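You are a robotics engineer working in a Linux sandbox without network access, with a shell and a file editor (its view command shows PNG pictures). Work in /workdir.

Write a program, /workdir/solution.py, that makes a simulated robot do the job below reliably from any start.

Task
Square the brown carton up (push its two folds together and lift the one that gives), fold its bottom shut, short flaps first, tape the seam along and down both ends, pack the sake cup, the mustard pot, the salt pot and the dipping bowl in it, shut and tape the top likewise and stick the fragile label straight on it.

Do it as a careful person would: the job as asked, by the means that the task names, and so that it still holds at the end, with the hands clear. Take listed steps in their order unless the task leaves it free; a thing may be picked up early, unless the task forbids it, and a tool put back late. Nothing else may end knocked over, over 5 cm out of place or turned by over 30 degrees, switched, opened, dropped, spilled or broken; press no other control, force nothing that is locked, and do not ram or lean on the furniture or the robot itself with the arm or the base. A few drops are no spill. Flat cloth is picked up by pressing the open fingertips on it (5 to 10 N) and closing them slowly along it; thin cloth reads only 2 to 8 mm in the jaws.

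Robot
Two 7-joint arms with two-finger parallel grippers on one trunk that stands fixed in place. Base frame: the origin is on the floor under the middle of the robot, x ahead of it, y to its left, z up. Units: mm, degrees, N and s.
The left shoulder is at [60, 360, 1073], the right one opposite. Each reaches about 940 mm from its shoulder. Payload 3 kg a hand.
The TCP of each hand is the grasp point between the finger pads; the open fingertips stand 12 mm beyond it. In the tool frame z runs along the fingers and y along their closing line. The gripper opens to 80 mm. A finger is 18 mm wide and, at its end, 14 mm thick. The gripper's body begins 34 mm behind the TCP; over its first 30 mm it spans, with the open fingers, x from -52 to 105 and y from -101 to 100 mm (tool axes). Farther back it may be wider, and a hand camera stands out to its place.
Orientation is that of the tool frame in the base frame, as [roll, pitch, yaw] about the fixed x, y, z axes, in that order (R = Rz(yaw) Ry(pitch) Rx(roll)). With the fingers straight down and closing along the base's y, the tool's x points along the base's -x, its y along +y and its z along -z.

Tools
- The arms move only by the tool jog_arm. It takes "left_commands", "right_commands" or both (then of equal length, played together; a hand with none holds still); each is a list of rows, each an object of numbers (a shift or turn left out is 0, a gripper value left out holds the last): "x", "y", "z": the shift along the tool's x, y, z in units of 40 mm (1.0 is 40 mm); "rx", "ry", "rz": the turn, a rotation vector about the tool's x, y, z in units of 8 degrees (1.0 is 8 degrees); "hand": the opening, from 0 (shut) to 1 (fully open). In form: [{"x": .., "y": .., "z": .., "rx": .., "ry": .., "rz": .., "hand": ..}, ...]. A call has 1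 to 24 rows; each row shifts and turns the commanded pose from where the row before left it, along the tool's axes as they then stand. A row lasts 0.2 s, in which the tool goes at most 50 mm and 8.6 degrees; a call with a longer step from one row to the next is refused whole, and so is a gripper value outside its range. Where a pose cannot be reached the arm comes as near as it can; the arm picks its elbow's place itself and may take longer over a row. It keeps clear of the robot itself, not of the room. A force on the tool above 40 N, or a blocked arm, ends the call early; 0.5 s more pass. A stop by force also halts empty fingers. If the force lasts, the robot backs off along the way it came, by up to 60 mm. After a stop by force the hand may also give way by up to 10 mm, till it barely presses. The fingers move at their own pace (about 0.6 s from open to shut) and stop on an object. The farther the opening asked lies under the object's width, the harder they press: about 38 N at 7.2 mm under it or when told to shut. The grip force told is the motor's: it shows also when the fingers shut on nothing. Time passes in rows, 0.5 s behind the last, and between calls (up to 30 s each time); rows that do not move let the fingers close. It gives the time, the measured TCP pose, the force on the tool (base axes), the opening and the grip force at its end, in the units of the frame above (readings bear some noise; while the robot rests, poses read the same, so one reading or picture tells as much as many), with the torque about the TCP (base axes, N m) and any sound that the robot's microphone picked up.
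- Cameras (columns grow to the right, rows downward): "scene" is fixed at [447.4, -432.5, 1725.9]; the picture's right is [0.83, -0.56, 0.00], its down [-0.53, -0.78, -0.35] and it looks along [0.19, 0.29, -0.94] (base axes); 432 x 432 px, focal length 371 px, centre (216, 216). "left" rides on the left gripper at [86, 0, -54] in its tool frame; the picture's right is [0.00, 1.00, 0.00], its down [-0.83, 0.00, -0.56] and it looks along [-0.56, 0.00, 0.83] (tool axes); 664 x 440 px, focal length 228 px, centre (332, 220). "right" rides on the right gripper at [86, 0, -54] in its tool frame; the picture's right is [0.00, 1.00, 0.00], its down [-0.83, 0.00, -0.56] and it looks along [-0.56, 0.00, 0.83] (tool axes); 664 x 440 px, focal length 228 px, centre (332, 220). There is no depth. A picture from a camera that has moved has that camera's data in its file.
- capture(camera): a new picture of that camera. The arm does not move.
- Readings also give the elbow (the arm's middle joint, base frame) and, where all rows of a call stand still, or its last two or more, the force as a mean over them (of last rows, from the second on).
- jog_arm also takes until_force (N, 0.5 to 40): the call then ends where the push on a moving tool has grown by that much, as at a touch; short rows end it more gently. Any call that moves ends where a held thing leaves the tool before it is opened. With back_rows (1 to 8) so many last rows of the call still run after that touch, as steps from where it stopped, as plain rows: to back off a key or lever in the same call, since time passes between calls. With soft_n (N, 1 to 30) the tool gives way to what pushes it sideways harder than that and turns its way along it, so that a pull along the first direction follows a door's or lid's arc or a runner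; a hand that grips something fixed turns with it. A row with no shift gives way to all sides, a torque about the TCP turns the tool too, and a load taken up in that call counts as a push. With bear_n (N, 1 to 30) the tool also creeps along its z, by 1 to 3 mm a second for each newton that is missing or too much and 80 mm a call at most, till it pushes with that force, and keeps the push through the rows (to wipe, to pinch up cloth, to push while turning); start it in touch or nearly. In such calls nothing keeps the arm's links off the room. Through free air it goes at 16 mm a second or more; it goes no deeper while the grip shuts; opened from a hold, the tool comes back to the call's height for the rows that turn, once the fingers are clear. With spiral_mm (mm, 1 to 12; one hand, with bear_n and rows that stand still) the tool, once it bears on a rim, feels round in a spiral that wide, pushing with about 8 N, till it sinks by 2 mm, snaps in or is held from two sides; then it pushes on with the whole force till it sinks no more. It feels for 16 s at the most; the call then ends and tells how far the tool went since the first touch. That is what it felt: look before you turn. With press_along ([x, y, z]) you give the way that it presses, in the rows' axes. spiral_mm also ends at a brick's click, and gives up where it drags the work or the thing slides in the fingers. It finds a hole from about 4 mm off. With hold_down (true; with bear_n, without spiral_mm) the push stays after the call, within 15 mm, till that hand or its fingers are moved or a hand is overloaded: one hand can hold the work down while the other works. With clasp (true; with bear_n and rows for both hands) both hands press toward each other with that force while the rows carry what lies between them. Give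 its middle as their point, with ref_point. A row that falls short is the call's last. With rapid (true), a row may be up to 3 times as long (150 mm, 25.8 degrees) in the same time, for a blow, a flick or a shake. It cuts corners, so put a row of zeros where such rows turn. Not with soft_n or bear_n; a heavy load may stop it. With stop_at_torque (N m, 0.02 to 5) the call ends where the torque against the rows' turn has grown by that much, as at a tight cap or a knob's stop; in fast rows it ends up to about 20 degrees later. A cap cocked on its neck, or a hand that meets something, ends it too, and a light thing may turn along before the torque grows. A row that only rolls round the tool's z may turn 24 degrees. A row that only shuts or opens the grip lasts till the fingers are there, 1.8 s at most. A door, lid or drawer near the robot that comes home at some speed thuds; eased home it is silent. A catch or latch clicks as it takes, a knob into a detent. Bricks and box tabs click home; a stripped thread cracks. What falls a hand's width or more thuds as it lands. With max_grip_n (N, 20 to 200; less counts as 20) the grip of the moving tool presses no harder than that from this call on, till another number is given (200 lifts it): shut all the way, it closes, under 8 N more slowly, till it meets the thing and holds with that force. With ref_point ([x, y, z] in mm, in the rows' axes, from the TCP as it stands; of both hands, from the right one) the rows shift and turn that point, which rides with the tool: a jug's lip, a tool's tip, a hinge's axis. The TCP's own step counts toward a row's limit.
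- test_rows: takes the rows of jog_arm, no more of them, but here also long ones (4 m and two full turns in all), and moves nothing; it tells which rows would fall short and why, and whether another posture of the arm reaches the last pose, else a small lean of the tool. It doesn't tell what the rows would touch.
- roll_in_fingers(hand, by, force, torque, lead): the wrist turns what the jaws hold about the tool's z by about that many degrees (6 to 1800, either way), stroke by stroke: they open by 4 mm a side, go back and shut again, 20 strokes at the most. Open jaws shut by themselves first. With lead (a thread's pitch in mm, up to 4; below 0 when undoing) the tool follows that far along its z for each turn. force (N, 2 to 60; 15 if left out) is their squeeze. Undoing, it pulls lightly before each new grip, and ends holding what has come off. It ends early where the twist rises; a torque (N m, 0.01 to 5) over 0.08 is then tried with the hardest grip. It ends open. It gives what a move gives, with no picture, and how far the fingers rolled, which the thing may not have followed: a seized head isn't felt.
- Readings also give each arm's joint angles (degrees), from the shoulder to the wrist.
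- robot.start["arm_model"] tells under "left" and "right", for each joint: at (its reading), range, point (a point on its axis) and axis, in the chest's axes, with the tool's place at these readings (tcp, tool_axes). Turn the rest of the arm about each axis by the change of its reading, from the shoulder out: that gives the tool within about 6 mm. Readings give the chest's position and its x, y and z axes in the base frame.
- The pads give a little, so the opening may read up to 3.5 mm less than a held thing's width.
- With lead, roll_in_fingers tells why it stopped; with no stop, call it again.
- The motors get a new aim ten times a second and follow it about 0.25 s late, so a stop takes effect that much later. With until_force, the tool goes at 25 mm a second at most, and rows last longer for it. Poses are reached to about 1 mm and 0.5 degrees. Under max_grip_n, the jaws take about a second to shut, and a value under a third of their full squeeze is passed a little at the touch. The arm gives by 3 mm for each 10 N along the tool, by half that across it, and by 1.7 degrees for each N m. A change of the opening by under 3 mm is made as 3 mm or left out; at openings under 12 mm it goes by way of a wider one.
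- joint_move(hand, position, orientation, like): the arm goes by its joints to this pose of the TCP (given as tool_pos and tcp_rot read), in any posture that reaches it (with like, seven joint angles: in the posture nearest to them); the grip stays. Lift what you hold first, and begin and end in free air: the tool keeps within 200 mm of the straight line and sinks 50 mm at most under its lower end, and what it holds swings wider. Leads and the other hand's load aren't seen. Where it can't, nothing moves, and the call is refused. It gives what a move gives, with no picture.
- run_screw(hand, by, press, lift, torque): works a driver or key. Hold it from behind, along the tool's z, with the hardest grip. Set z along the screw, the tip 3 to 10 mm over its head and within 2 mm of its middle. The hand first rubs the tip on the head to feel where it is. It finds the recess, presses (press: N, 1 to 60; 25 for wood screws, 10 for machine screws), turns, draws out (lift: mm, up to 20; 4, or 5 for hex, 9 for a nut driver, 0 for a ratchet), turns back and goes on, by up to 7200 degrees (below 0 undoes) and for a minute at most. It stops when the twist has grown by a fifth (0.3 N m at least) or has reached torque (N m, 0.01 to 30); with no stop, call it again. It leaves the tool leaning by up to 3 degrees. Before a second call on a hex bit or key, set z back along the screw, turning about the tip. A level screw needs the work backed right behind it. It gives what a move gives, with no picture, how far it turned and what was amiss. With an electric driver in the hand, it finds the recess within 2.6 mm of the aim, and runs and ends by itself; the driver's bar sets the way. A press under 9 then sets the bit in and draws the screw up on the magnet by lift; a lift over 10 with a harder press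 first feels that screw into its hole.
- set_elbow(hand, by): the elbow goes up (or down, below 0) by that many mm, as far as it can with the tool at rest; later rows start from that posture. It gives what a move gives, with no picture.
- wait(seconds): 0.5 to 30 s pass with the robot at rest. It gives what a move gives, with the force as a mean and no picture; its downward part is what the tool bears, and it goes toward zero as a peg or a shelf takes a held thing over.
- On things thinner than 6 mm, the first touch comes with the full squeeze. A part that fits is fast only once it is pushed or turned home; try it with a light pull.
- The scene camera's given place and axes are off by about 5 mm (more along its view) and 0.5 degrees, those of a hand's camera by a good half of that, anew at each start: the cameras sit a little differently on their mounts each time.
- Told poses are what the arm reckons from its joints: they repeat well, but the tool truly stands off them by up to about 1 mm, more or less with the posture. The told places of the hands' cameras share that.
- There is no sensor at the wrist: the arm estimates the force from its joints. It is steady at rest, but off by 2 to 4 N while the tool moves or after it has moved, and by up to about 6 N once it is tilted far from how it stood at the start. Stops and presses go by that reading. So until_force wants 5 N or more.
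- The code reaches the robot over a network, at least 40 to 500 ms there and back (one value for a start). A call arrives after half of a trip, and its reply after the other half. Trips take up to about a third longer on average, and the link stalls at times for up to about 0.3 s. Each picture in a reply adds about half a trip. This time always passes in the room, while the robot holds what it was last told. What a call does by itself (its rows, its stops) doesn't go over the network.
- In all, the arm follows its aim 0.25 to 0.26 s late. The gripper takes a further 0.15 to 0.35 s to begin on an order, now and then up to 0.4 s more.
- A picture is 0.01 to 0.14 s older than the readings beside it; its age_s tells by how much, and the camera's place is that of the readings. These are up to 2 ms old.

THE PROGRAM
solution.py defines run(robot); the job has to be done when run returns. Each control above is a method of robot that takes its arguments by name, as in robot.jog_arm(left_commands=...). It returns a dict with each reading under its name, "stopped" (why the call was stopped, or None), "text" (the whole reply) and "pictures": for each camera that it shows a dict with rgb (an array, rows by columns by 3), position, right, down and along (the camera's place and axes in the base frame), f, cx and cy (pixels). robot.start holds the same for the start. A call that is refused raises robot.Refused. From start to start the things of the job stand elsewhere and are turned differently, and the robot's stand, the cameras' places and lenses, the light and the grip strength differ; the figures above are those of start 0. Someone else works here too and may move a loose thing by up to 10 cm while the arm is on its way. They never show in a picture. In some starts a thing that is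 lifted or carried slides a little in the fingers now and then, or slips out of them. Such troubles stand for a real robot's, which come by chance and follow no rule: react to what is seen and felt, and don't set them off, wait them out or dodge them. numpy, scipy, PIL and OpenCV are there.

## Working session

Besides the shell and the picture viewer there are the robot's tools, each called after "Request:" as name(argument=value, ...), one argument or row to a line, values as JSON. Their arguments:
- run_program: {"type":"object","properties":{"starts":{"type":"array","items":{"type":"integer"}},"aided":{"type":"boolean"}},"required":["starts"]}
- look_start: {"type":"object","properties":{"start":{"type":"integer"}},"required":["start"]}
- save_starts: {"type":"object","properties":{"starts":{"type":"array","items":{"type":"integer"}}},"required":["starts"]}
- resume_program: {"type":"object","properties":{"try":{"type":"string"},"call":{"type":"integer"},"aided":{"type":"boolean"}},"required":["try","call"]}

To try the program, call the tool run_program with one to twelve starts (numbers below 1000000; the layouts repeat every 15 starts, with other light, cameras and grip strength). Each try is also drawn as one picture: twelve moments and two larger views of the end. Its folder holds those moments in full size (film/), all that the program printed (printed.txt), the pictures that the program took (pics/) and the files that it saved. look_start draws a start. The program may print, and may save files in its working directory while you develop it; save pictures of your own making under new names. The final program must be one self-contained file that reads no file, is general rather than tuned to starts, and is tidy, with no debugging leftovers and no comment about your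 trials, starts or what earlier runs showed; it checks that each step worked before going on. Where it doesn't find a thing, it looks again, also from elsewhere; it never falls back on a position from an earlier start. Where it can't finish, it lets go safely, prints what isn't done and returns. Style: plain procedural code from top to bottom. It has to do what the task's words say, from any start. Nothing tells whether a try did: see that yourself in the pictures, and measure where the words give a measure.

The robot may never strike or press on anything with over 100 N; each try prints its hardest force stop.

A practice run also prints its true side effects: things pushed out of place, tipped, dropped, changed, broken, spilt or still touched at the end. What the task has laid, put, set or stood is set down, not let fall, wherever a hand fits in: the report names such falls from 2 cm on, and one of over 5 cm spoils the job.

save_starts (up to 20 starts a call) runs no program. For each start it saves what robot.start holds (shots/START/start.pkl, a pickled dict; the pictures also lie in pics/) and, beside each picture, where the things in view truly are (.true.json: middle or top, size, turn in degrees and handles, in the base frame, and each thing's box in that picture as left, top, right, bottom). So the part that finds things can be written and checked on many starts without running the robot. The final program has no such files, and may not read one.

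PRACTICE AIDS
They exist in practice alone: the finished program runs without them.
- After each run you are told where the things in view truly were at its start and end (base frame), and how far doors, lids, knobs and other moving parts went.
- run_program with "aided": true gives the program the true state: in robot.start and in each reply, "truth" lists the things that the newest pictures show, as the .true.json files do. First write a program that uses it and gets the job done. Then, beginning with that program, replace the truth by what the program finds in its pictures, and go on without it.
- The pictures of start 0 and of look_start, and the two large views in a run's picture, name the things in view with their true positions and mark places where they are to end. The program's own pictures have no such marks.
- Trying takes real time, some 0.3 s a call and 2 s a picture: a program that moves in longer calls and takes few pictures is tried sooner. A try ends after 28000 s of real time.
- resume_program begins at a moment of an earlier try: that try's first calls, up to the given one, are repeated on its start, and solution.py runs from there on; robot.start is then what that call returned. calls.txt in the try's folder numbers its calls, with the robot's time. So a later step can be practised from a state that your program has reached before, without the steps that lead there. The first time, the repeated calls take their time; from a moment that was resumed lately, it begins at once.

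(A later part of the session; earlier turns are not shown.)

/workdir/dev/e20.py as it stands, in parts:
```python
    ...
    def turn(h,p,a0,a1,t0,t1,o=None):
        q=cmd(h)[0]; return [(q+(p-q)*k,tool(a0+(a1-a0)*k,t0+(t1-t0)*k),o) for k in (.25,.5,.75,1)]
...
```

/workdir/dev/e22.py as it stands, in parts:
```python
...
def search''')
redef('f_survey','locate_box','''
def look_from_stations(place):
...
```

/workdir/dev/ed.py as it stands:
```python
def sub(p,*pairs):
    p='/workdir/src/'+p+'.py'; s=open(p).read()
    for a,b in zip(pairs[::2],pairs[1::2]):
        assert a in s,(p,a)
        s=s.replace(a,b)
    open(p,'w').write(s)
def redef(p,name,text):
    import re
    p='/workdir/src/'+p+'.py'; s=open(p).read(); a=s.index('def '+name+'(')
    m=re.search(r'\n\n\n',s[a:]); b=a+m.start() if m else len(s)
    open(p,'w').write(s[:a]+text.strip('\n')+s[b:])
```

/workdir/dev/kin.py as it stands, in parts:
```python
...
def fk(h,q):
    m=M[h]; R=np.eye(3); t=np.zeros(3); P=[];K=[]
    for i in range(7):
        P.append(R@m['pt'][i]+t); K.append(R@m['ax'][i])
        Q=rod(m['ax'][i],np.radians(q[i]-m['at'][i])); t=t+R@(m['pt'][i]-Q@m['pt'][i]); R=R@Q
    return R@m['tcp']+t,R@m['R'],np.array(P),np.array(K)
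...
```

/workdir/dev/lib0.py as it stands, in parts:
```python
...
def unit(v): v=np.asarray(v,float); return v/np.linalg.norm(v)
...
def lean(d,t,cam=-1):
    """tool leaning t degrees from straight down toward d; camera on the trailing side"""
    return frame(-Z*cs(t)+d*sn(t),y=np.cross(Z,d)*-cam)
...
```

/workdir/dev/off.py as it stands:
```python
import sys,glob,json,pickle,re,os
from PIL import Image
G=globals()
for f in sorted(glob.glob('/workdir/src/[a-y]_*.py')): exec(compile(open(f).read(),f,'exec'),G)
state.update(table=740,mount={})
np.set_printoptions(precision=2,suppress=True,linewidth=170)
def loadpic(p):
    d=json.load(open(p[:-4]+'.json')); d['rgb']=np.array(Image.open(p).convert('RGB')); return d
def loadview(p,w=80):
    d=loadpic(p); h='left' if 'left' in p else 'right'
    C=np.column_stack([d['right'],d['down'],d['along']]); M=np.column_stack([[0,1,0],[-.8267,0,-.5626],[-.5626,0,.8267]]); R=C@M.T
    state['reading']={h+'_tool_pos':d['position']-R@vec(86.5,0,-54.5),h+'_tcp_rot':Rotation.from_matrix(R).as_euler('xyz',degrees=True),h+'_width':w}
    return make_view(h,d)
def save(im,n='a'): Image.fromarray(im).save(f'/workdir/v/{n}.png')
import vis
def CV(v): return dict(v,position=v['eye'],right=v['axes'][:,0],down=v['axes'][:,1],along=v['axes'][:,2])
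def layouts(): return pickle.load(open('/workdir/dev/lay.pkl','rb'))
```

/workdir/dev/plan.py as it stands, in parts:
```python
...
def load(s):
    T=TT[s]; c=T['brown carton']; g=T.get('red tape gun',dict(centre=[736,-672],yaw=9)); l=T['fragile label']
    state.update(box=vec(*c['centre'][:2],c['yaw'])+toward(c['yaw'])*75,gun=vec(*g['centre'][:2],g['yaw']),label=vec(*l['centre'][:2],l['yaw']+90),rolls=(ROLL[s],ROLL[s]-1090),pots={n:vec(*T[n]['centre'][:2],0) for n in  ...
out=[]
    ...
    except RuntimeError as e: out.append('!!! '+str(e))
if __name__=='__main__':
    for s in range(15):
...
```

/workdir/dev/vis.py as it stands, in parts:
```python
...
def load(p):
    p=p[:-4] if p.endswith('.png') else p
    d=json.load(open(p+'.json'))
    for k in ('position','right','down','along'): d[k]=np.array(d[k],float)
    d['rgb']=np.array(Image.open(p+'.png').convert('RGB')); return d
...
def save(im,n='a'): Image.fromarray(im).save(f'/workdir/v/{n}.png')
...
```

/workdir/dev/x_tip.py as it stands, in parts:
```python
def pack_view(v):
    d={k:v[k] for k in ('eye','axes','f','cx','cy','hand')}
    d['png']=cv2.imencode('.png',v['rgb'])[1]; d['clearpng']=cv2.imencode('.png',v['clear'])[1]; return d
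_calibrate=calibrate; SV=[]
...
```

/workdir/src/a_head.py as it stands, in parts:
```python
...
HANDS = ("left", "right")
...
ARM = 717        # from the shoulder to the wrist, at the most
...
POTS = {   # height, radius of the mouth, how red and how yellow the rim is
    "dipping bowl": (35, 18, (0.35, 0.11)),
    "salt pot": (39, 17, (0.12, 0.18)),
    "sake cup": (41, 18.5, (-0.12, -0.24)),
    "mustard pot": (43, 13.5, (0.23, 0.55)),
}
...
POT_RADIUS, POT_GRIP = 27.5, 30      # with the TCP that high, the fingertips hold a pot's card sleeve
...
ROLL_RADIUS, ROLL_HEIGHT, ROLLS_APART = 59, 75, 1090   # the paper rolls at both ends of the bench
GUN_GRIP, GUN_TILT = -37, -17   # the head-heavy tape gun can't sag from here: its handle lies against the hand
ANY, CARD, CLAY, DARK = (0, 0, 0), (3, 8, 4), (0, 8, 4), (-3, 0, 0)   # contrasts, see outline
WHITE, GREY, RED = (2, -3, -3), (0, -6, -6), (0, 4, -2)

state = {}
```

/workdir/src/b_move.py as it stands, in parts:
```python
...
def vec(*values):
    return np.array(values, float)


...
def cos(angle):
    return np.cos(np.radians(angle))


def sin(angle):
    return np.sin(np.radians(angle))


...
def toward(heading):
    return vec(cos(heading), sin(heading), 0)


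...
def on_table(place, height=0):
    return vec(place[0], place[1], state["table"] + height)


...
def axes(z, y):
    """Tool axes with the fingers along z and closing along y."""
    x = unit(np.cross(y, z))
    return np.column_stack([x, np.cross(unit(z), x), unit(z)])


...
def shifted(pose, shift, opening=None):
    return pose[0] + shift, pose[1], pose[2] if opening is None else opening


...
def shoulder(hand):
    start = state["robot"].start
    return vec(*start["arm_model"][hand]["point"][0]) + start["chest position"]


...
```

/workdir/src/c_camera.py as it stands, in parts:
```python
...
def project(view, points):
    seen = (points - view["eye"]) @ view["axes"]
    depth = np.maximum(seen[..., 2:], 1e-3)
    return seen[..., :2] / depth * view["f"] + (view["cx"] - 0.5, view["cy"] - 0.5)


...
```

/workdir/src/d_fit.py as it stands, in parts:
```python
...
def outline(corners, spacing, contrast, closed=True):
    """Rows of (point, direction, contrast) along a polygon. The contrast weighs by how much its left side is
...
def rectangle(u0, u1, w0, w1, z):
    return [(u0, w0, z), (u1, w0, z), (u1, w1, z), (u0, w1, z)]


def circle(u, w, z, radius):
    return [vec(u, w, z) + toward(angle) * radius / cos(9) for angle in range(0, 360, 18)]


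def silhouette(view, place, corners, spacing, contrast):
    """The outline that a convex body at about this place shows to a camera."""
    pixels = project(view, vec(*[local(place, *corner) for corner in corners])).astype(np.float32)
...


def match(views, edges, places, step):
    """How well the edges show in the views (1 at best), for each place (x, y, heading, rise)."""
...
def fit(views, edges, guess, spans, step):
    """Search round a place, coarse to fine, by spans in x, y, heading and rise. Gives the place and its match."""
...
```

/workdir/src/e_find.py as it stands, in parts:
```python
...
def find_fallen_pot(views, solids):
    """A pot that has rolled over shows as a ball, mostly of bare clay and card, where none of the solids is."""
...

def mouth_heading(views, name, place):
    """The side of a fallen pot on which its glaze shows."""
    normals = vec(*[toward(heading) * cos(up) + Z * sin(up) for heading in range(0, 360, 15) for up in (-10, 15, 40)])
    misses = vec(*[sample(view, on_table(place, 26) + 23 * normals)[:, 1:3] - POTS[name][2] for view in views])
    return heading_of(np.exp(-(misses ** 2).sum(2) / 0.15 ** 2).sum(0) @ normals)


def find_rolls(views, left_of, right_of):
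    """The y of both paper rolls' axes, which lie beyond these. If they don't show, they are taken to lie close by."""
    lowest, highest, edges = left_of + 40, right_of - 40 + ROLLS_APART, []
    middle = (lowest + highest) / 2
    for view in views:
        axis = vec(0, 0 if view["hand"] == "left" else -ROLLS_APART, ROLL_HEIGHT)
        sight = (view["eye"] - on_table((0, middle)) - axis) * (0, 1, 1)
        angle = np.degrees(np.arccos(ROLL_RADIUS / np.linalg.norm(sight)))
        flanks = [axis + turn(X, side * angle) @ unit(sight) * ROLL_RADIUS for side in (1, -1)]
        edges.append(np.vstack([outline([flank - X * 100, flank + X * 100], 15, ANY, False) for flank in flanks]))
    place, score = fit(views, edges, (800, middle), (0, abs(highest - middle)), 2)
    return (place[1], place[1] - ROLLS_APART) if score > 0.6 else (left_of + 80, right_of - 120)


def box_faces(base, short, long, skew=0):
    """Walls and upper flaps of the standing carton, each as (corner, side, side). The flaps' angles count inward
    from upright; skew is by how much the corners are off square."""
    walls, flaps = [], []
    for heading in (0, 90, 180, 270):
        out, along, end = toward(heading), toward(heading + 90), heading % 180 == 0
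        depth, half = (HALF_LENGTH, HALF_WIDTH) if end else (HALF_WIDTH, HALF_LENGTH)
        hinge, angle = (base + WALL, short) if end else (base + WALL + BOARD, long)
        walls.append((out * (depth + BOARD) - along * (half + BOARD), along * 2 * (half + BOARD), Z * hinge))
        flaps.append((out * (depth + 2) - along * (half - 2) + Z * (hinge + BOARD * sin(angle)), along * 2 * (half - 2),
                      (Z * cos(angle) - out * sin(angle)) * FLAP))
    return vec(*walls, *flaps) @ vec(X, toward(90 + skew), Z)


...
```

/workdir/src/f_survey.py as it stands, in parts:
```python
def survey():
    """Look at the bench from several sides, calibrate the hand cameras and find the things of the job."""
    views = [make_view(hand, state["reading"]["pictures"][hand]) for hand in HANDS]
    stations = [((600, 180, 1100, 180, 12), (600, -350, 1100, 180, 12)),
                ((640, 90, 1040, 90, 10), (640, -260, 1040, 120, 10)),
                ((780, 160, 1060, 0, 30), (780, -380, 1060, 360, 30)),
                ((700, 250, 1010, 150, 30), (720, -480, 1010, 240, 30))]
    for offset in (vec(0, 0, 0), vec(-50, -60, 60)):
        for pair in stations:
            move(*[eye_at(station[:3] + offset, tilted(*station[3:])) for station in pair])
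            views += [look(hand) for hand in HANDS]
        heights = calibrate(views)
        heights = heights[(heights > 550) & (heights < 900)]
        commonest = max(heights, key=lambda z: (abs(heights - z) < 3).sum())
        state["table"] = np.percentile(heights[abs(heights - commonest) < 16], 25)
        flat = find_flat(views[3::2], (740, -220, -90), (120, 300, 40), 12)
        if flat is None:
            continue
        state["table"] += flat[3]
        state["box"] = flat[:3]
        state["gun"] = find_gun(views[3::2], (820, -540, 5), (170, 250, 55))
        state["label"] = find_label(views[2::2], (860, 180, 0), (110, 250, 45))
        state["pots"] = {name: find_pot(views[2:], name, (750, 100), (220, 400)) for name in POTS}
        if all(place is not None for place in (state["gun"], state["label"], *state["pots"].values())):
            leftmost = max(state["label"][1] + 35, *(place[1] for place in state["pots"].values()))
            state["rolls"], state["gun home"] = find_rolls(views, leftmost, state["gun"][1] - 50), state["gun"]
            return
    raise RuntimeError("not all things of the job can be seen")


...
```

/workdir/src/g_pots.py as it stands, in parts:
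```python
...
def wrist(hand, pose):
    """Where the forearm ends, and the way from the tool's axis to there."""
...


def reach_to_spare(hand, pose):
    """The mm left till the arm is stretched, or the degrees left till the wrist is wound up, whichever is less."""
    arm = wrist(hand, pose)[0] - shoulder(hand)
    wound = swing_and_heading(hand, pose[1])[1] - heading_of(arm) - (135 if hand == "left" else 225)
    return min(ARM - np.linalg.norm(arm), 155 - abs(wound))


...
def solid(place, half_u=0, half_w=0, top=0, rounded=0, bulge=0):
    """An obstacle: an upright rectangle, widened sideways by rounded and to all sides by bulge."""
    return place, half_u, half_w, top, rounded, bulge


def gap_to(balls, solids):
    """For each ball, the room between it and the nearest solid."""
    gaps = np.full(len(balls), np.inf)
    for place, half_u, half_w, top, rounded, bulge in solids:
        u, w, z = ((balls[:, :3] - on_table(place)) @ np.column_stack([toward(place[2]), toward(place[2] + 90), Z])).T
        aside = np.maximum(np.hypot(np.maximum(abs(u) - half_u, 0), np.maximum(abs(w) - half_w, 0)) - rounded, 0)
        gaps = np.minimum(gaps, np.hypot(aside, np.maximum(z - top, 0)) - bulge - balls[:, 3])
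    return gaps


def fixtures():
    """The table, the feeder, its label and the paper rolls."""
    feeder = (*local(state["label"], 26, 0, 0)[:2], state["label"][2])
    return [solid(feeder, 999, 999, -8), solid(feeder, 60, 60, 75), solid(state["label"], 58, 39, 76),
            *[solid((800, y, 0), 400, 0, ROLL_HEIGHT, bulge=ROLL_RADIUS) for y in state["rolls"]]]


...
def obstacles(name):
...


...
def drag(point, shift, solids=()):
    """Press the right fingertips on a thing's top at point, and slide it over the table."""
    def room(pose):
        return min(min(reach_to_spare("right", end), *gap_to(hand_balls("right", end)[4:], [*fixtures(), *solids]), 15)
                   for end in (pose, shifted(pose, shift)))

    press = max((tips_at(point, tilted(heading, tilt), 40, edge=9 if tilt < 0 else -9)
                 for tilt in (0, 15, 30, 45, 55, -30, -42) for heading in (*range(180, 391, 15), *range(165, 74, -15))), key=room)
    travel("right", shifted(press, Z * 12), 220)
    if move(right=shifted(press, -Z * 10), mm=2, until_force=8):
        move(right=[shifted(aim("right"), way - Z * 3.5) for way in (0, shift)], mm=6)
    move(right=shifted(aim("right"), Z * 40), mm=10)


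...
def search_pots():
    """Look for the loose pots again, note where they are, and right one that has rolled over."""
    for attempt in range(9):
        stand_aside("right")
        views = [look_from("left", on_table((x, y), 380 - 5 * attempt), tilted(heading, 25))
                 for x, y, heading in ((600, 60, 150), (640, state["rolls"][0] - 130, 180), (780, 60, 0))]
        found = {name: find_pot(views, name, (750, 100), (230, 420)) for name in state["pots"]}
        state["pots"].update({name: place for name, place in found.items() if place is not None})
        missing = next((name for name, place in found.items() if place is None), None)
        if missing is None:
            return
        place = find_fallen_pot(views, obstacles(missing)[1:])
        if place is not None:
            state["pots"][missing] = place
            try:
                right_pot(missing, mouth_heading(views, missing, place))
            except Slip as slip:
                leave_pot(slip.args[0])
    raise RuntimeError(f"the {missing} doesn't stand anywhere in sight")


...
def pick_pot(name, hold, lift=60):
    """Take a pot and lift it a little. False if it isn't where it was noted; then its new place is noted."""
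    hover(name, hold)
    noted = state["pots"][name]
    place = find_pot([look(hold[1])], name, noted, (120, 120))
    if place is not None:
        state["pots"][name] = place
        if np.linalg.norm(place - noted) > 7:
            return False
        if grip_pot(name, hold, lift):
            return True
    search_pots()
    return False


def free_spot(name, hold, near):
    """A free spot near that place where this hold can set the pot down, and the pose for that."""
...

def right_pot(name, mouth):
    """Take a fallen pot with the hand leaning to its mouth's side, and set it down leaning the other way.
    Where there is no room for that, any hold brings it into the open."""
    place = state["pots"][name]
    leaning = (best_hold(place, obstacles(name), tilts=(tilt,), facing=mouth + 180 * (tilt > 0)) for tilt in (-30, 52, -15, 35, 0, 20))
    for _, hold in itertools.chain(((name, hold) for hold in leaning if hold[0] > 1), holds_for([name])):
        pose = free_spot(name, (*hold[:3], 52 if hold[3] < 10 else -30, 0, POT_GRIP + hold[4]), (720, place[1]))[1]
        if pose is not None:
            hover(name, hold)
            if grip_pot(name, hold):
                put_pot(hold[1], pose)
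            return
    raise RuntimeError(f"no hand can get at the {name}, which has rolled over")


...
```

```bash
cd /workdir/dev; python3 - <<'E'
import pickle,numpy as np
s=pickle.load(open('../shots/0/start.pkl','rb')); print(s['arm_model']['left']['range'])
D=pickle.load(open('../runs/081_start12/dev.pkl','rb'))
for q in D['q'][-9:]: print(q[0],q[1],q[2])
E
cat pq2.py | head -30; cat kin.py | head -40; python3 -c "
import json;d=json.load(open('/workdir/runs/081_start12/pics/'+sorted(__import__('os').listdir('/workdir/runs/081_start12/pics'))[-6]));print(d)"
```

```text
[[-164.0, 164.0], [-99.0, 99.0], [-164.0, 164.0], [6.0, 174.0], [-164.0, 164.0], [-33.0, 179.0], [-209.0, 119.0]]
118 grip_pot [33.1, 63.1, -34.0, 63.9, 34.3, 61.9, 28.6]
119 tipping [63.0, 37.9, -55.0, 133.8, -19.1, -14.8, -84.3]
120 tipping [71.1, 57.1, -57.9, 139.7, -4.4, -32.8, -115.8]
121 tipping [70.0, 58.3, -56.6, 138.7, -3.4, -33.1, -116.1]
122 tipping [69.4, 59.0, -56.0, 138.0, -3.4, -32.9, -116.0]
123 tipping [69.4, 59.5, -55.8, 137.6, -3.0, -32.5, -115.6]
124 tipping [69.3, 59.7, -55.6, 137.4, -2.8, -32.5, -115.5]
125 tipping [69.2, 59.9, -55.5, 137.3, -2.8, -32.6, -115.4]
126 tipping [69.1, 60.1, -55.4, 137.1, -2.7, -32.5, -115.4]
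import pickle,glob,sys,numpy as np
pat=sys.argv[1:] or ['06[5-7]','07[3-9]']
lim=np.array([[-164,164],[-99,99],[-164,164],[6,174],[-164,164],[-33,179],[-209,119]])
for f in sorted(sum([glob.glob(f'/workdir/runs/{p}_*/dev.pkl') for p in pat],[])):
    q=pickle.load(open(f,'rb'))['q']; s=''
    for h in (0,1):
        Q=np.array([r[2+h] for r in q])
        for j in (0,2,4):
            big=abs(Q[:,j])>(100 if j<4 else 125)
            if big.any():
                i=np.argmax(big); s+=f" {'LR'[h]}q{j+1}:{big.sum()}x@{q[i][0]}{q[i][1][:9]}({Q[abs(Q[:,j]).argmax(),j]:.0f})"
        m=np.minimum(Q-lim[:,0],lim[:,1]-Q)
        for j in (1,5,6):
            if m[:,j].min()<6: i=m[:,j].argmin(); s+=f" !{'LR'[h]}q{j+1}={Q[i,j]:.0f}@{q[i][1][:9]}"
    print(f.split('/')[3].replace('_start',':'),s)
import numpy as np, pickle
from lib0 import *
AM=pickle.load(open('/workdir/shots/0/start.pkl','rb'))['arm_model']
CH=A(0,0,1073.2)
def rod(k,a):
    K=np.array([[0,-k[2],k[1]],[k[2],0,-k[0]],[-k[1],k[0],0]]); return np.eye(3)+np.sin(a)*K+(1-np.cos(a))*K@K
M={h:dict(at=np.array(m['at']),pt=np.array(m['point'])+CH,ax=np.array([unit(a) for a in m['axis']]),tcp=np.array(m['tcp'])+CH,R=np.array(m['tool_axes']).T,lim=np.array(m['range'])) for h,m in AM.items()}
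def fk(h,q):
    m=M[h]; R=np.eye(3); t=np.zeros(3); P=[];K=[]
    for i in range(7):
        P.append(R@m['pt'][i]+t); K.append(R@m['ax'][i])
        Q=rod(m['ax'][i],np.radians(q[i]-m['at'][i])); t=t+R@(m['pt'][i]-Q@m['pt'][i]); R=R@Q
    return R@m['tcp']+t,R@m['R'],np.array(P),np.array(K)
HOME=A(10,10,0,110,0,60,0)
def ik(h,p,R,q=None,it=60,pull=0.0):
    q=HOME.copy() if q is None else np.array(q,float); lim=M[h]['lim']
    for i in range(it):
        pp,RR,P,K=fk(h,q)
        e=np.r_[(p-pp)/300,Rot.from_matrix(R@RR.T).as_rotvec()]
        if np.linalg.norm(e)<1e-3: break
        J=np.vstack([np.cross(K,pp-P).T/300,K.T]); W=np.ones(7)
        for _ in range(2):
            Jw=J*W; dq=np.degrees(Jw.T@np.linalg.solve(Jw@Jw.T+1e-3*np.eye(6),e))
            bad=((q<=lim[:,0]+1e-6)&(dq<0))|((q>=lim[:,1]-1e-6)&(dq>0))
            if not bad.any(): break
            W[bad]=0
        dq*=min(1,20/max(abs(dq).max(),1e-9)); q=np.clip(q+dq,lim[:,0],lim[:,1])
    return q,np.linalg.norm(e)*300
def margin(h,q):
    l=M[h]['lim'].copy(); l[3,0]=27
    return min((q-l[:,0]).min(),(l[:,1]-q).min())
def track(h,poses,q=None):
    q=HOME.copy() if q is None else q; out=[]
    cur=fk(h,q)[:2]
    for b in poses:
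        worst=0;mg=99
        for p,R,_ in interp(cur,b,nsteps(cur,b,40,8)):
            q,e=ik(h,p,R,q); worst=max(worst,e); mg=min(mg,margin(h,q))
        out.append((q,worst,mg)); cur=b
    return out
{'position': [650.5, 274.7, 921.6], 'right': [0.2715, -0.9624, -0.0086], 'down': [-0.9186, -0.2564, -0.3007], 'along': [0.2871, 0.0896, -0.9537], 'f': 227.8, 'cx': 332.0, 'cy': 220.0, 'age_s': 0.119}
```

```bash
cd /workdir/dev; cat > q6.py <<'E'
from plan import *
import kin
rows=[]
for f in glob.glob('/workdir/runs/08[01]_*/dev.pkl'):
    for q in pickle.load(open(f,'rb'))['q']:
        if q[1] in ('grip_pot','put_pot','tipping','hover','leave_pot'):
            for h,a in zip(HANDS,q[2:4]):
                p,R,*_=kin.fk(h,np.array(a)); w=wrist(h,(p,R,0))[0]-shoulder(h)
                d=np.linalg.norm(w); beta=np.degrees(np.arccos(np.clip((393**2+d*d-327**2)/(2*393*d),-1,1)))
                ang=np.degrees(np.arccos(R[:,2]@unit(w)))
                rows.append((a[5],ang,beta,d,a[4]))
r=np.array(rows); r=r[np.argsort(r[:,0])]; r=r[np.r_[True,abs(np.diff(r[:,0]))>0.8]]
print(r[:22].round()); 
E
python3 q6.py
```

```text
[[-33.  27.  48. 406.  -3.]
 [-28.  20.  29. 611. -52.]
 [-25.  16.  24. 643. -49.]
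 [-24.  17.  24. 643. -51.]
 [-19.  38.  46. 444. -16.]
 [-18.  42.  48. 413. -19.]
 [-17.  44.  48. 410. -20.]
 [-15.  44.  47. 427. -19.]
 [-12.  36.  36. 553. -38.]
 [ -9.  42.  39. 519.  -9.]
 [ -7.  50.  45. 447.  15.]
 [ 23.  64.  31. 597.  23.]
 [ 78. 111.  22. 655.  12.]
 [ 89. 117.  18. 678. -18.]
 [ 94. 125.  20. 667.   4.]
 [ 95. 124.  21. 662.  23.]
 [100. 119.  13. 697.  37.]
 [104. 134.  20. 665.  17.]]
```

```bash
cd /workdir/dev; cat > cs.py <<'E'
from plan import *
def unpack(d):
    v=dict(d); v['rgb']=cv2.imdecode(d['png'],-1); v['clear']=cv2.imdecode(d['clearpng'],-1); return v
def case(f):
    c=pickle.load(open(f,'rb')); c['views']=[unpack(v) for v in c['views']]; c['f']=f.split('/')[-2][9:]+'.'+f[-5]
    state.update(table=c['table'],rolls=c['rolls'],label=c['label'],box=c['box'],standing=[],pots={n:vec(*c['T'][n]['centre'][:2],0) for n in POTS})
    c['t']=c['T'][c['name']]; return c
def fallen(): 
    out=[]
    for f in sorted(glob.glob('/workdir/runs/081_*/case*.pkl')):
        c=pickle.load(open(f,'rb')); t=c['T'][c['name']]
        if t['tilt']>20 and 700<t['centre'][2]<790: out.append(f)
    return out
def crop(v,p,r=26,s=3):
    ci=np.round(project(v,vec(*p))).astype(int); im=cv2.copyMakeBorder(v['rgb'],300,300,300,300,0); ci=np.clip(ci,-200,[860,640])+300
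    return cv2.resize(im[ci[1]-r:ci[1]+r,ci[0]-r:ci[0]+r],None,fx=s,fy=s,interpolation=cv2.INTER_CUBIC)
if __name__=='__main__':
    T=[]
    for f in fallen():
        c=case(f); im=np.hstack([crop(v,c['t']['centre'],22,3) for v in c['views']])
        p=find_fallen_pot(c['views'],obstacles(c['name'])[1:]); e=None if p is None else round(np.linalg.norm(p[:2]-c['t']['centre'][:2]))
        cv2.putText(im,f"{c['f']} t{c['t']['tilt']} y{c['t']['yaw']:.0f} e{e}",(2,12),0,.45,(255,255,255),1); T.append(im)
    T+=[T[0]*0]*(-len(T)%3)
    save(np.vstack([np.hstack(T[k:k+3]) for k in range(0,len(T),3)]))
E
python3 cs.py
```

```text
(no output)
```

View /workdir/v/a.png

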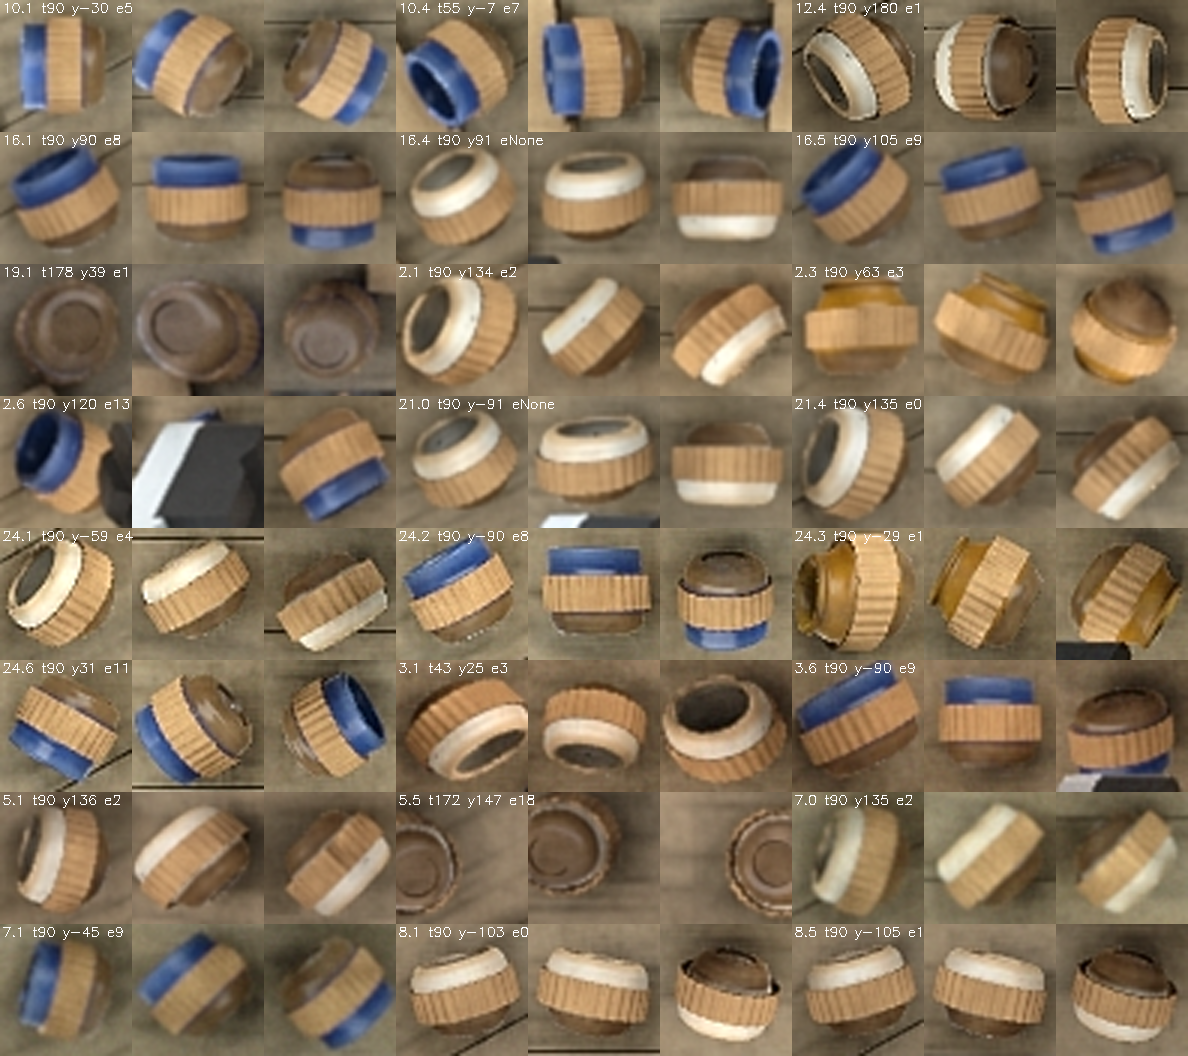

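```bash
cd /workdir/dev; cat > fp3.py <<'E'
from cs import *
def pot_edges(view, name, place, mouth, lean):
    height, radius, _ = POTS[name]
    R, middle = turn(toward(mouth + 90), lean), Z * (27 if lean < 180 else height / 2)
    rings = [vec(*circle(0, 0, z, r)) @ R.T + middle
             for z, r in ((-8.5, 26), (8.5, 26), (-height / 2, 11), (7 - height / 2, 20), (height / 2, radius + 2.5))]
    sleeve = np.vstack([outline(rings[0], 99, LIGHT), outline(rings[1], 99, ANY)])
    facing = np.cross(sleeve[:, 3:6], R[:, 2]) @ unit(view["eye"] - on_table(place)) > FACE
    return np.vstack([sleeve[facing], silhouette(view, vec(*place[:2], 0), np.vstack(rings), 8, SIL if lean < 180 else CLAY)])
def cands(views, solids, n=6):
    found = []
    for tile in itertools.product(range(570, 960, 40), np.arange(-200, state["rolls"][0], 40)):
        rings = [circle(0, 0, 0, 26) @ axes(view["eye"] - on_table(tile), X).T + Z * 24 for view in views]
        edges = [np.vstack([outline(ring, 99, CLAY), outline(ring, 99, ANY), outline(ring, 99, ANY)]) for ring in rings]
        places = vec(*[(tile[0] + dx, tile[1] + dy, 0, 0) for dx, dy in itertools.product(range(-20, 20, 3), repeat=2)])
        scores = match(views, edges, places, 6) * (gap_to(places + (0, 0, state["table"], 20), solids) > 0)
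        found.append((scores.max(), *places[scores.argmax(), :3]))
    return sorted(found)[::-1][:n]
def pose(views,name,place):
    return max((*fit(views,[pot_edges(v,name,place,m,l) for v in views],place,(9,9),3)[::-1],m,l) for m,l in [*itertools.product(range(0,360,15),(50,90)),(0,180)]) if 0 else \
      max(((*fit(views,[pot_edges(v,name,place,m,l) for v in views],place,(9,9),3)[::-1],m,l) for m,l in [*itertools.product(range(0,360,15),(50,90)),(0,180)]),key=lambda r:r[0])
LIGHT=(4,0,0); SIL=ANY; FACE=0.2
def one(f):
    c=case(f); t=time.time(); C=cands(c['views'],obstacles(c['name'])[1:]); t1=time.time(); tc=c['t']['centre'][:2]
    R=[pose(c['views'],c['name'],vec(*k[1:])) for k in C]
    d=[np.linalg.norm(r[1][:2]-tc) for r in R]; good=[k for k in range(len(R)) if d[k]<22]; bad=[k for k in range(len(R)) if d[k]>40]
    g=max(good,key=lambda k:R[k][0]) if good else None
    return f"{c['f']:5} {c['name'][:4]} t{c['t']['tilt']} y{c['t']['yaw']:.0f} "+(f"rank{min(good)} s1 {C[min(good)][0]:.2f}/{max([C[k][0] for k in bad]+[0]):.2f} s2 {R[g][0]:.2f}/{max([R[k][0] for k in bad]+[0]):.2f} err {d[g]:.1f} m{R[g][2]} l{R[g][3]} old{mouth_heading(c['views'],c['name'],R[g][1])%360:.0f}" if good else 'MISS')+f" {t1-t:.1f}+{time.time()-t1:.1f}s"
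if __name__=='__main__':
    import multiprocessing as mp
    with mp.Pool(2) as P: print(*P.map(one,fallen(),1),sep='\n')
E
OMP_NUM_THREADS=1 OPENBLAS_NUM_THREADS=1 python3 fp3.py
```

```text
10.1  sake t90 y-30 rank0 s1 0.70/0.41 s2 0.80/0.40 err 1.3 m240 l90 old240 1.3+4.0s
10.4  sake t55 y-7 rank0 s1 0.67/0.39 s2 0.82/0.32 err 2.5 m270 l50 old269 1.3+4.1s
12.4  salt t90 y180 rank0 s1 0.66/0.46 s2 0.79/0.51 err 1.5 m270 l90 old263 1.7+4.0s
16.1  sake t90 y90 rank0 s1 0.61/0.49 s2 0.78/0.46 err 0.9 m180 l90 old181 1.3+4.0s
16.4  salt t90 y91 rank0 s1 0.57/0.50 s2 0.77/0.45 err 0.6 m180 l90 old194 1.2+3.9s
16.5  sake t90 y105 rank0 s1 0.62/0.50 s2 0.77/0.44 err 0.7 m195 l90 old195 1.2+3.9s
19.1  sake t178 y39 rank0 s1 0.64/0.45 s2 0.50/0.51 err 1.2 m120 l50 old279 1.6+3.9s
2.1   salt t90 y134 rank0 s1 0.63/0.50 s2 0.80/0.42 err 0.3 m225 l90 old219 1.4+3.9s
2.3   must t90 y63 rank0 s1 0.85/0.54 s2 0.77/0.46 err 1.6 m330 l90 old148 1.4+3.9s
2.6   sake t90 y120 rank0 s1 0.60/0.50 s2 0.82/0.39 err 1.0 m210 l90 old216 1.4+3.9s
21.0  salt t90 y-91 rank0 s1 0.57/0.45 s2 0.75/0.45 err 1.1 m180 l90 old199 1.3+4.0s
21.4  salt t90 y135 rank0 s1 0.63/0.43 s2 0.79/0.44 err 1.4 m225 l90 old222 1.3+4.0s
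24.1  salt t90 y-59 rank0 s1 0.63/0.47 s2 0.84/0.58 err 0.8 m210 l90 old225 1.4+4.0s
24.2  sake t90 y-90 rank0 s1 0.65/0.49 s2 0.82/0.57 err 1.7 m180 l90 old186 1.4+4.0s
24.3  must t90 y-29 rank0 s1 0.86/0.49 s2 0.80/0.56 err 1.2 m60 l90 old258 1.3+4.0s
24.6  sake t90 y31 rank0 s1 0.63/0.49 s2 0.79/0.56 err 0.9 m300 l90 old299 1.3+4.0s
3.1   salt t43 y25 rank0 s1 0.63/0.45 s2 0.79/0.48 err 4.6 m0 l50 old5 1.6+3.9s
3.6   sake t90 y-90 rank0 s1 0.64/0.45 s2 0.83/0.47 err 2.5 m180 l90 old185 1.6+4.0s
5.1   salt t90 y136 rank0 s1 0.62/0.44 s2 0.79/0.53 err 1.3 m225 l90 old218 1.5+4.0s
5.5   salt t172 y147 MISS 1.6+4.0s
7.0   salt t90 y135 rank0 s1 0.63/0.47 s2 0.76/0.44 err 1.4 m225 l90 old233 1.1+3.9s
7.1   sake t90 y-45 rank0 s1 0.66/0.46 s2 0.78/0.44 err 0.4 m225 l90 old226 1.1+4.0s
8.1   salt t90 y-103 rank0 s1 0.64/0.41 s2 0.79/0.43 err 1.1 m165 l90 old180 1.3+3.9s
8.5   salt t90 y-105 rank0 s1 0.65/0.40 s2 0.79/0.37 err 0.9 m165 l90 old172 1.3+3.8s
```

```bash
cd /workdir/dev; cat > re2.py <<'E'
from cs import *
def sv(f):
    c=pickle.load(open(f,'rb')); state.update({k:c[k] for k in ('table','rolls','label','pots','gun')}); return [unpack(v) for v in c['views']]
if __name__=='__main__':
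    rows=[]
    for s in (7,12,8):
        V=sv(f'../runs/081_start{s}/survey.pkl'); y=state['rolls'][0]; print(s,y)
        rows.append(np.hstack([crop(v,on_table((660,y),50),75,2) for v in V[2::2]]))
    save(np.vstack(rows))
E
python3 re2.py
```

```text
7 239.375
12 488.125
8 288.5
```

View /workdir/v/a.png

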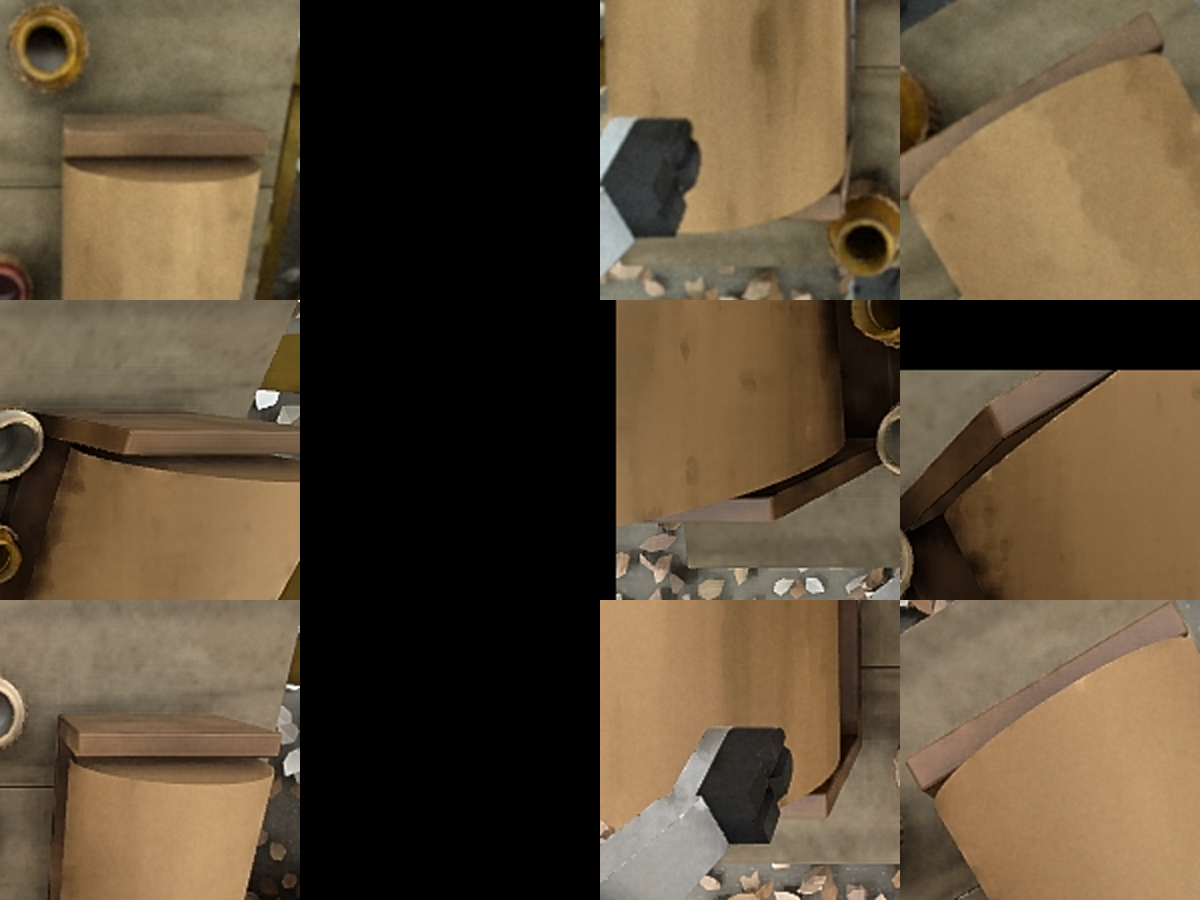

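```bash
cd /workdir/dev; cat > re3.py <<'E'
from re2 import *
for f in sorted(glob.glob('../runs/081_start*/survey.pkl')):
    V=sv(f); out=f.split('/')[2][9:]
    for k,y in enumerate(state['rolls']):
        W=V[k::2]
        arc=outline([(0,ROLL_RADIUS*cos(a),ROLL_HEIGHT+ROLL_RADIUS*sin(a)) for a in range(30,151,6)],99,(2,0,4),False)
        P=vec(*[(x,y,0,0) for x in np.arange(560,780,1.)]); s=match(W,[arc]*len(W),P,2); i=s.argmax(); o=s[abs(P[:,0]-P[i,0])>8]
        out+=f" | y{y:.0f} end {P[i,0]:.0f} {s[i]:.2f}/{o.max():.2f}"
        best=[]
        for hw in (54,57,60,63):
          for th in (10,12,14,16):
            pl,sc=fit(W,outline(rectangle(0,th,-hw,hw,100),8,ANY),(P[i,0]-20,y),(14,0,0,26),2); best.append((sc,hw,th,pl[0]-P[i,0],100+pl[3]))
        out+=' plate %.2f hw%d th%d dx%.1f h%.0f'%max(best)
    print(out)
E
python3 re3.py
```

```text
0 | y289 end 659 0.24/0.16 plate 0.74 hw60 th14 dx-19.8 h90 | y-801 end 648 0.04/0.03 plate 0.53 hw63 th14 dx-7.0 h70
10 | y288 end 659 0.38/0.10 plate 0.73 hw60 th16 dx-20.2 h90 | y-802 end 741 0.05/0.05 plate 0.31 hw60 th12 dx-2.5 h113
12 | y488 end 659 0.46/0.12 plate 0.78 hw60 th14 dx-20.0 h92 | y-602 end 669 0.15/0.12 plate 0.70 hw54 th12 dx-28.5 h73
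16 | y288 end 660 0.39/0.13 plate 0.69 hw60 th14 dx-19.8 h91 | y-802 end 761 0.06/0.04 plate 0.31 hw57 th16 dx-2.8 h112
19 | y488 end 659 0.29/0.16 plate 0.76 hw60 th14 dx-19.2 h90 | y-602 end 643 0.14/0.13 plate 0.63 hw57 th16 dx-6.5 h80
2 | y387 end 660 0.35/0.15 plate 0.68 hw54 th10 dx-11.5 h118 | y-703 end 654 0.12/0.06 plate 0.72 hw63 th14 dx-18.0 h85
21 | y339 end 659 0.39/0.12 plate 0.70 hw60 th14 dx-19.8 h91 | y-751 end 656 0.05/0.01 plate 0.66 hw60 th14 dx-16.0 h71
24 | y338 end 659 0.32/0.14 plate 0.76 hw60 th14 dx-20.0 h92 | y-752 end 656 0.06/0.02 plate 0.59 hw54 th14 dx-17.2 h71
3 | y437 end 658 0.27/0.12 plate 0.70 hw54 th10 dx-23.8 h122 | y-653 end 654 0.14/0.11 plate 0.69 hw60 th14 dx-15.5 h82
5 | y387 end 660 0.40/0.14 plate 0.64 hw57 th10 dx-12.8 h122 | y-703 end 653 0.12/0.07 plate 0.68 hw54 th12 dx-12.8 h73
7 | y239 end 660 0.42/0.11 plate 0.65 hw60 th16 dx-20.5 h90 | y-851 end 638 0.02/0.01 plate 0.41 hw54 th16 dx-4.0 h74
8 | y288 end 661 0.40/0.11 plate 0.75 hw60 th14 dx-20.5 h92 | y-802 end 749 0.00/0.00 plate 0.11 hw63 th12 dx-13.5 h71
```

```bash
cd /workdir/dev; cp -r ../src ../src_080; python3 - <<'E'
from ed import *
redef('e_find','find_fallen_pot','''
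def pot_edges(view, name, place, mouth, lean):
    """The outline and the sleeve's near edges of a pot at about this place, which leans toward the heading mouth."""
    (height, radius, _), R = POTS[name], turn(toward(mouth + 90), lean)
    profile = (-8.5, 26), (8.5, 26), (-height / 2, 11), (7 - height / 2, 20), (height / 2, radius + 2.5)
    rings = [vec(*circle(0, 0, *ring)) @ R.T + Z * 27 for ring in profile]
    sleeve = np.vstack([outline(rings[0], 99, LIGHT), outline(rings[1], 99, ANY)])
    near = np.cross(sleeve[:, 3:6], R[:, 2]) @ unit(view["eye"] - on_table(place)) > 0.2
    return np.vstack([sleeve[near], silhouette(view, place, np.vstack(rings), 8, ANY)])


def find_fallen_pot(views, name, solids):
    """A pot that has rolled over shows as a ball where none of the solids is; if its sleeve doesn't show, it is upside
    down. Gives its place, the heading of its mouth and its lean."""
    balls, fits = [], []
    for tile in itertools.product(range(570, 960, 40), np.arange(-200, state["rolls"][0] + 40, 40)):
        rings = [circle(0, 0, 0, 26) @ axes(view["eye"] - on_table(tile), X).T + Z * 24 for view in views]
        edges = [np.vstack([outline(ring, 99, contrast) for contrast in (CLAY, ANY, ANY)]) for ring in rings]
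        places = vec(*[(tile[0] + dx, tile[1] + dy, 0, 0) for dx, dy in itertools.product(range(-20, 20, 2), repeat=2)])
        scores = match(views, edges, places, 6) * (gap_to(places + (0, 0, state["table"], 20), solids) > 0)
        balls.append((scores.max(), *places[scores.argmax(), :3]))
    for (_, *ball), mouth, lean in itertools.product(sorted(balls)[-3:], range(0, 360, 15), (50, 90)):
        place, score = fit(views, [pot_edges(view, name, ball, mouth, lean) for view in views], ball, (9, 9), 3)
        fits.append((score, *place[:3], mouth, lean))
    score, *place, mouth, lean = max(fits) if max(fits)[0] > 0.65 else (*max(balls), 180, 180)
    return (vec(*place), mouth, lean) if score > 0.55 else None
''')
s=open('/workdir/src/e_find.py').read(); a=s.index('def mouth_heading'); b=s.index('def find_rolls'); s=s[:a]+s[b:]
s=s.replace('''def box_faces(''','''def find_roll_front(views):
    """The x of the end plate that stands ahead of the left paper roll. If it doesn't show, the roll fills the bench."""
    arc = [Z * ROLL_HEIGHT + vec(20, ROLL_RADIUS * cos(angle), ROLL_RADIUS * sin(angle)) for angle in range(30, 151, 6)]
    edges = np.vstack([outline(arc, 99, (2, 0, 4), False), outline(rectangle(0, 14, -60, 60, 91), 8, ANY)])
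    place, score = fit(views, edges, (650, state["rolls"][0]), (100, 0), 2)
    return place[0] if score > 0.5 else 400


def box_faces(''')
open('/workdir/src/e_find.py','w').write(s)
sub('a_head','ANY, CARD, CLAY, DARK = (0, 0, 0), (3, 8, 4), (0, 8, 4), (-3, 0, 0)   # contrasts, see outline\nWHITE, GREY, RED = (2, -3, -3), (0, -6, -6), (0, 4, -2)',
 'ANY, CARD, CLAY, DARK = (0, 0, 0), (3, 8, 4), (0, 8, 4), (-3, 0, 0)   # contrasts, see outline\nLIGHT, WHITE, GREY, RED = (4, 0, 0), (2, -3, -3), (0, -6, -6), (0, 4, -2)')
sub('f_survey','''state["gun"][1] - 50), state["gun"]
''','''state["gun"][1] - 50), state["gun"]
            state["roll front"] = find_roll_front(views[2::2])
''')
sub('g_pots','''widened sideways by rounded and to all sides by bulge."""''','''widened sideways by rounded, and across and upward by bulge."""''',
'''        aside = np.maximum(np.hypot(np.maximum(abs(u) - half_u, 0), np.maximum(abs(w) - half_w, 0)) - rounded, 0)
        gaps = np.minimum(gaps, np.hypot(aside, np.maximum(z - top, 0)) - bulge - balls[:, 3])
''','''        u, w, z = np.maximum([abs(u) - half_u, abs(w) - half_w, z - top], 1e-9)
        beyond = np.maximum(1 - bulge / np.hypot(w, z), 0)
        aside = np.maximum(np.hypot(u, w * beyond) - rounded, 0)
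        gaps = np.minimum(gaps, np.hypot(aside, z * beyond) - balls[:, 3])
''','solid((800, y, 0), 400, 0,','solid((state["roll front"] + 400, y, 0), 400, 0,',
'''        place = find_fallen_pot(views, obstacles(missing)[1:])
        if place is not None:
            state["pots"][missing] = place
            try:
                right_pot(missing, mouth_heading(views, missing, place))
''','''        fallen = find_fallen_pot(views, missing, obstacles(missing)[1:])
        if fallen is not None:
            try:
                right_pot(missing, *fallen)
''','''def right_pot(name, mouth):''','''def right_pot(name, place, mouth, lean):''',
'''    place = state["pots"][name]
    leaning =''','''    state["pots"][name] = place
    leaning =''',
'''        pose = free_spot(name, (*hold[:3], 52 if hold[3] < 10 else -30, 0, POT_GRIP + hold[4]), (720, place[1]))[1]
''','''        tilt = np.clip(hold[3] + (lean if hold[3] < 10 else -lean), -30, 52)
        pose = free_spot(name, (*hold[:3], tilt, 0, POT_GRIP + hold[4]), (740, place[1]))[1]
''',
'''    """The mm left till the arm is stretched, or the degrees left till the wrist is wound up, whichever is less."""''',
'''    """The least of the mm left till the arm is stretched and the degrees left till the wrist is wound up or bent back."""''',
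'''    return min(ARM - np.linalg.norm(arm), 155 - abs(wound))''',
'''    slack, bend = ARM - np.linalg.norm(arm), np.degrees(np.arccos(unit(arm) @ pose[1][:, 2]))
    return min(slack, 155 - abs(wound), 2 * (bend - slack / 9))''',
'''shifted(press, -Z * 10), mm=2, until_force=8''','''shifted(press, -Z * 10), mm=1, until_force=8''')
E
sed -i "s/rolls=(ROLL\[s\],ROLL\[s\]-1090),/rolls=(ROLL[s],ROLL[s]-1090),**{'roll front':640},/" plan.py; sed -i "s/^state.update(table=740,mount={})/state.update(table=740,mount={}); state['roll front']=640/" off.py
cat > re4.py <<'E'
from re2 import *
for f in sorted(glob.glob('../runs/081_start*/survey.pkl')):
    V=sv(f)[2::2]
    arc = [Z * ROLL_HEIGHT + vec(20, ROLL_RADIUS * cos(angle), ROLL_RADIUS * sin(angle)) for angle in range(30, 151, 6)]
    edges = np.vstack([outline(arc, 99, (2, 0, 4), False), outline(rectangle(0, 14, -60, 60, 91), 8, ANY)])
    P=vec(*[(x,state['rolls'][0],0,0) for x in np.arange(550,750,1.)]); s=match(V,[edges]*4,P,1); i=s.argmax(); o=s*(abs(P[:,0]-P[i,0])>8)
    print(f"{find_roll_front(V):.1f} {s[i]:.2f} other {o.max():.2f}@{P[o.argmax(),0]:.0f}",end=' | ')
E
python3 re4.py; echo; python3 plan.py | cut -c1-270
```

```text
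639.2 0.58 other 0.38@550 | 639.8 0.59 other 0.40@564 | 639.0 0.70 other 0.37@625 | 640.2 0.56 other 0.42@551 | 639.8 0.63 other 0.37@618 | 640.2 0.52 other 0.26@653 | 639.5 0.57 other 0.31@564 | 639.0 0.60 other 0.35@562 | 638.0 0.52 other 0.41@616 | 639.5 0.54 other 0.28@617 | 640.0 0.59 other 0.40@550 | 640.8 0.60 other 0.41@550 | 
0 drag101 dip(639,-90)R180/0:24 sal(787,-99)L-15/45:25 | dip(639,12)R360/30:24* mus(655,155)R390/30:16* sal(759,-12)R105/0:7 sal(640,144)R375/30:25* sak(710,59)R330/30:24* 2s
1 drag0 dip(888,-37)R375/45s:10 sal(687,32)R180/0:24 mus(776,181)L45/52s:4 | dip(655,144)R120/30:7* mus(595,204)R345/30:17* sal(703,60)R315/30:21* sak(595,59)R180/30:25* 2s
2 drag0 dip(766,90)R360/30:25 sal(733,301)L75/45s:8 | dip(660,120)R360/30:21* mus(576,194)R135/30:25* sal(768,132)R390/30:14* sak(866,35)L0/52:21 sak(640,48)R150/30:25* 1s
3 drag0 | dip(762,151)R390/30:8* SLIDEmus(667,344)L245/-22^48:9 mus(690,305)L240/0:15 mus(640,24)R150/30:25* sal(657,258)R390/30:14* sak(661,130)R315/30:22* 2s
4 drag0 sal(793,163)L75/30:25 dip(798,399)L255/-14^40s:-2 | dip(583,372)L180/0:24 dip(643,120)R315/30:25* mus(771,281)L0/30:13 mus(643,120)R315/30:25* sal(667,300)L180/0:24 sal(643,120)R315/30:25* sak(583,235)R345/30:25* 4s
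5 drag0 sal(779,75)L180/0:24 sak(624,100)R165/0:23 | dip(614,308)L45/45:8 dip(746,60)R375/30:13* mus(709,166)R360/30:10* sal(614,204)R345/30:25* sak(650,108)R135/30:23* 1s
6 drag26 sal(788,3)R360/15:24 mus(887,-34)R375/45s:10 dip(788,239)L275/-14^40:2 | dip(640,180)R375/30:17* mus(784,60)R375/30:25* sal(664,72)R135/30:25* sak(798,165)L15/30s:19 sak(640,36)R150/30:25* 3s
7 drag52 sal(910,-175)R360/45:20 sak(678,-4)R180/0:24 SLIDEdip(777,128)L270/2^40:-0 | dip(709,110)L240/0:6 dip(668,120)R120/30:4* mus(596,170)R345/30:5* sal(596,60)R270/30:25* sak(704,36)R300/30:25* 4s
8 drag57 sak(710,-36)R180/0:24 | dip(596,74)R135/30:22* mus(730,153)L240/0:13 mus(744,132)R390/30:16* sal(636,178)R390/30:14* sak(704,36)R300/30:25* 1s
9 drag35 sak(662,43)R180/0:24 | dip(790,51)R360/30:24* mus(629,248)R375/30:4* sal(759,186)L45/45:23 sal(736,36)R375/30:19* sak(641,84)R135/30:25* 1s
10 drag42 mus(783,21)L-15/15:18 sak(721,102)L180/0:22 sal(767,193)L255/-14^36:2 | dip(639,199)L45/45:11 dip(723,0)R300/30:11* mus(639,72)R330/30:25* sal(723,168)L255/0:9 sal(640,36)R315/30:25* sak(747,84)R345/30:25* 5s
11 drag66 mus(824,-88)R360/15:12 | dip(711,185)L75/45:4 dip(640,168)R120/30:12* mus(760,96)R360/30:18* sal(781,-2)R330/30:21* sak(650,71)R135/30:25* 1s
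12 drag0 sak(728,129)R360/30:25 SLIDEmus(748,405)L280/-22^48:5 | dip(656,264)R390/30:11* mus(748,335)L45/30:16 mus(640,84)R330/30:25* sal(661,399)L90/52:17 sal(640,84)R330/30:25* sak(724,180)R390/30:19* 3s
13 drag0 | dip(649,121)R330/30:22* mus(718,243)L180/0:24 mus(637,36)R150/30:25* sal(894,91)L0/52:15 sal(637,36)R150/30:25* sak(625,235)R360/30:25* 1s
14 drag83 sak(676,-17)R180/0:23 mus(789,-9)R360/15:24 | dip(722,70)R345/30:13* mus(640,144)R120/30:16* sal(754,163)L45/52:16 sal(676,132)R390/30:24* sak(640,24)R165/30:24* 2s
```

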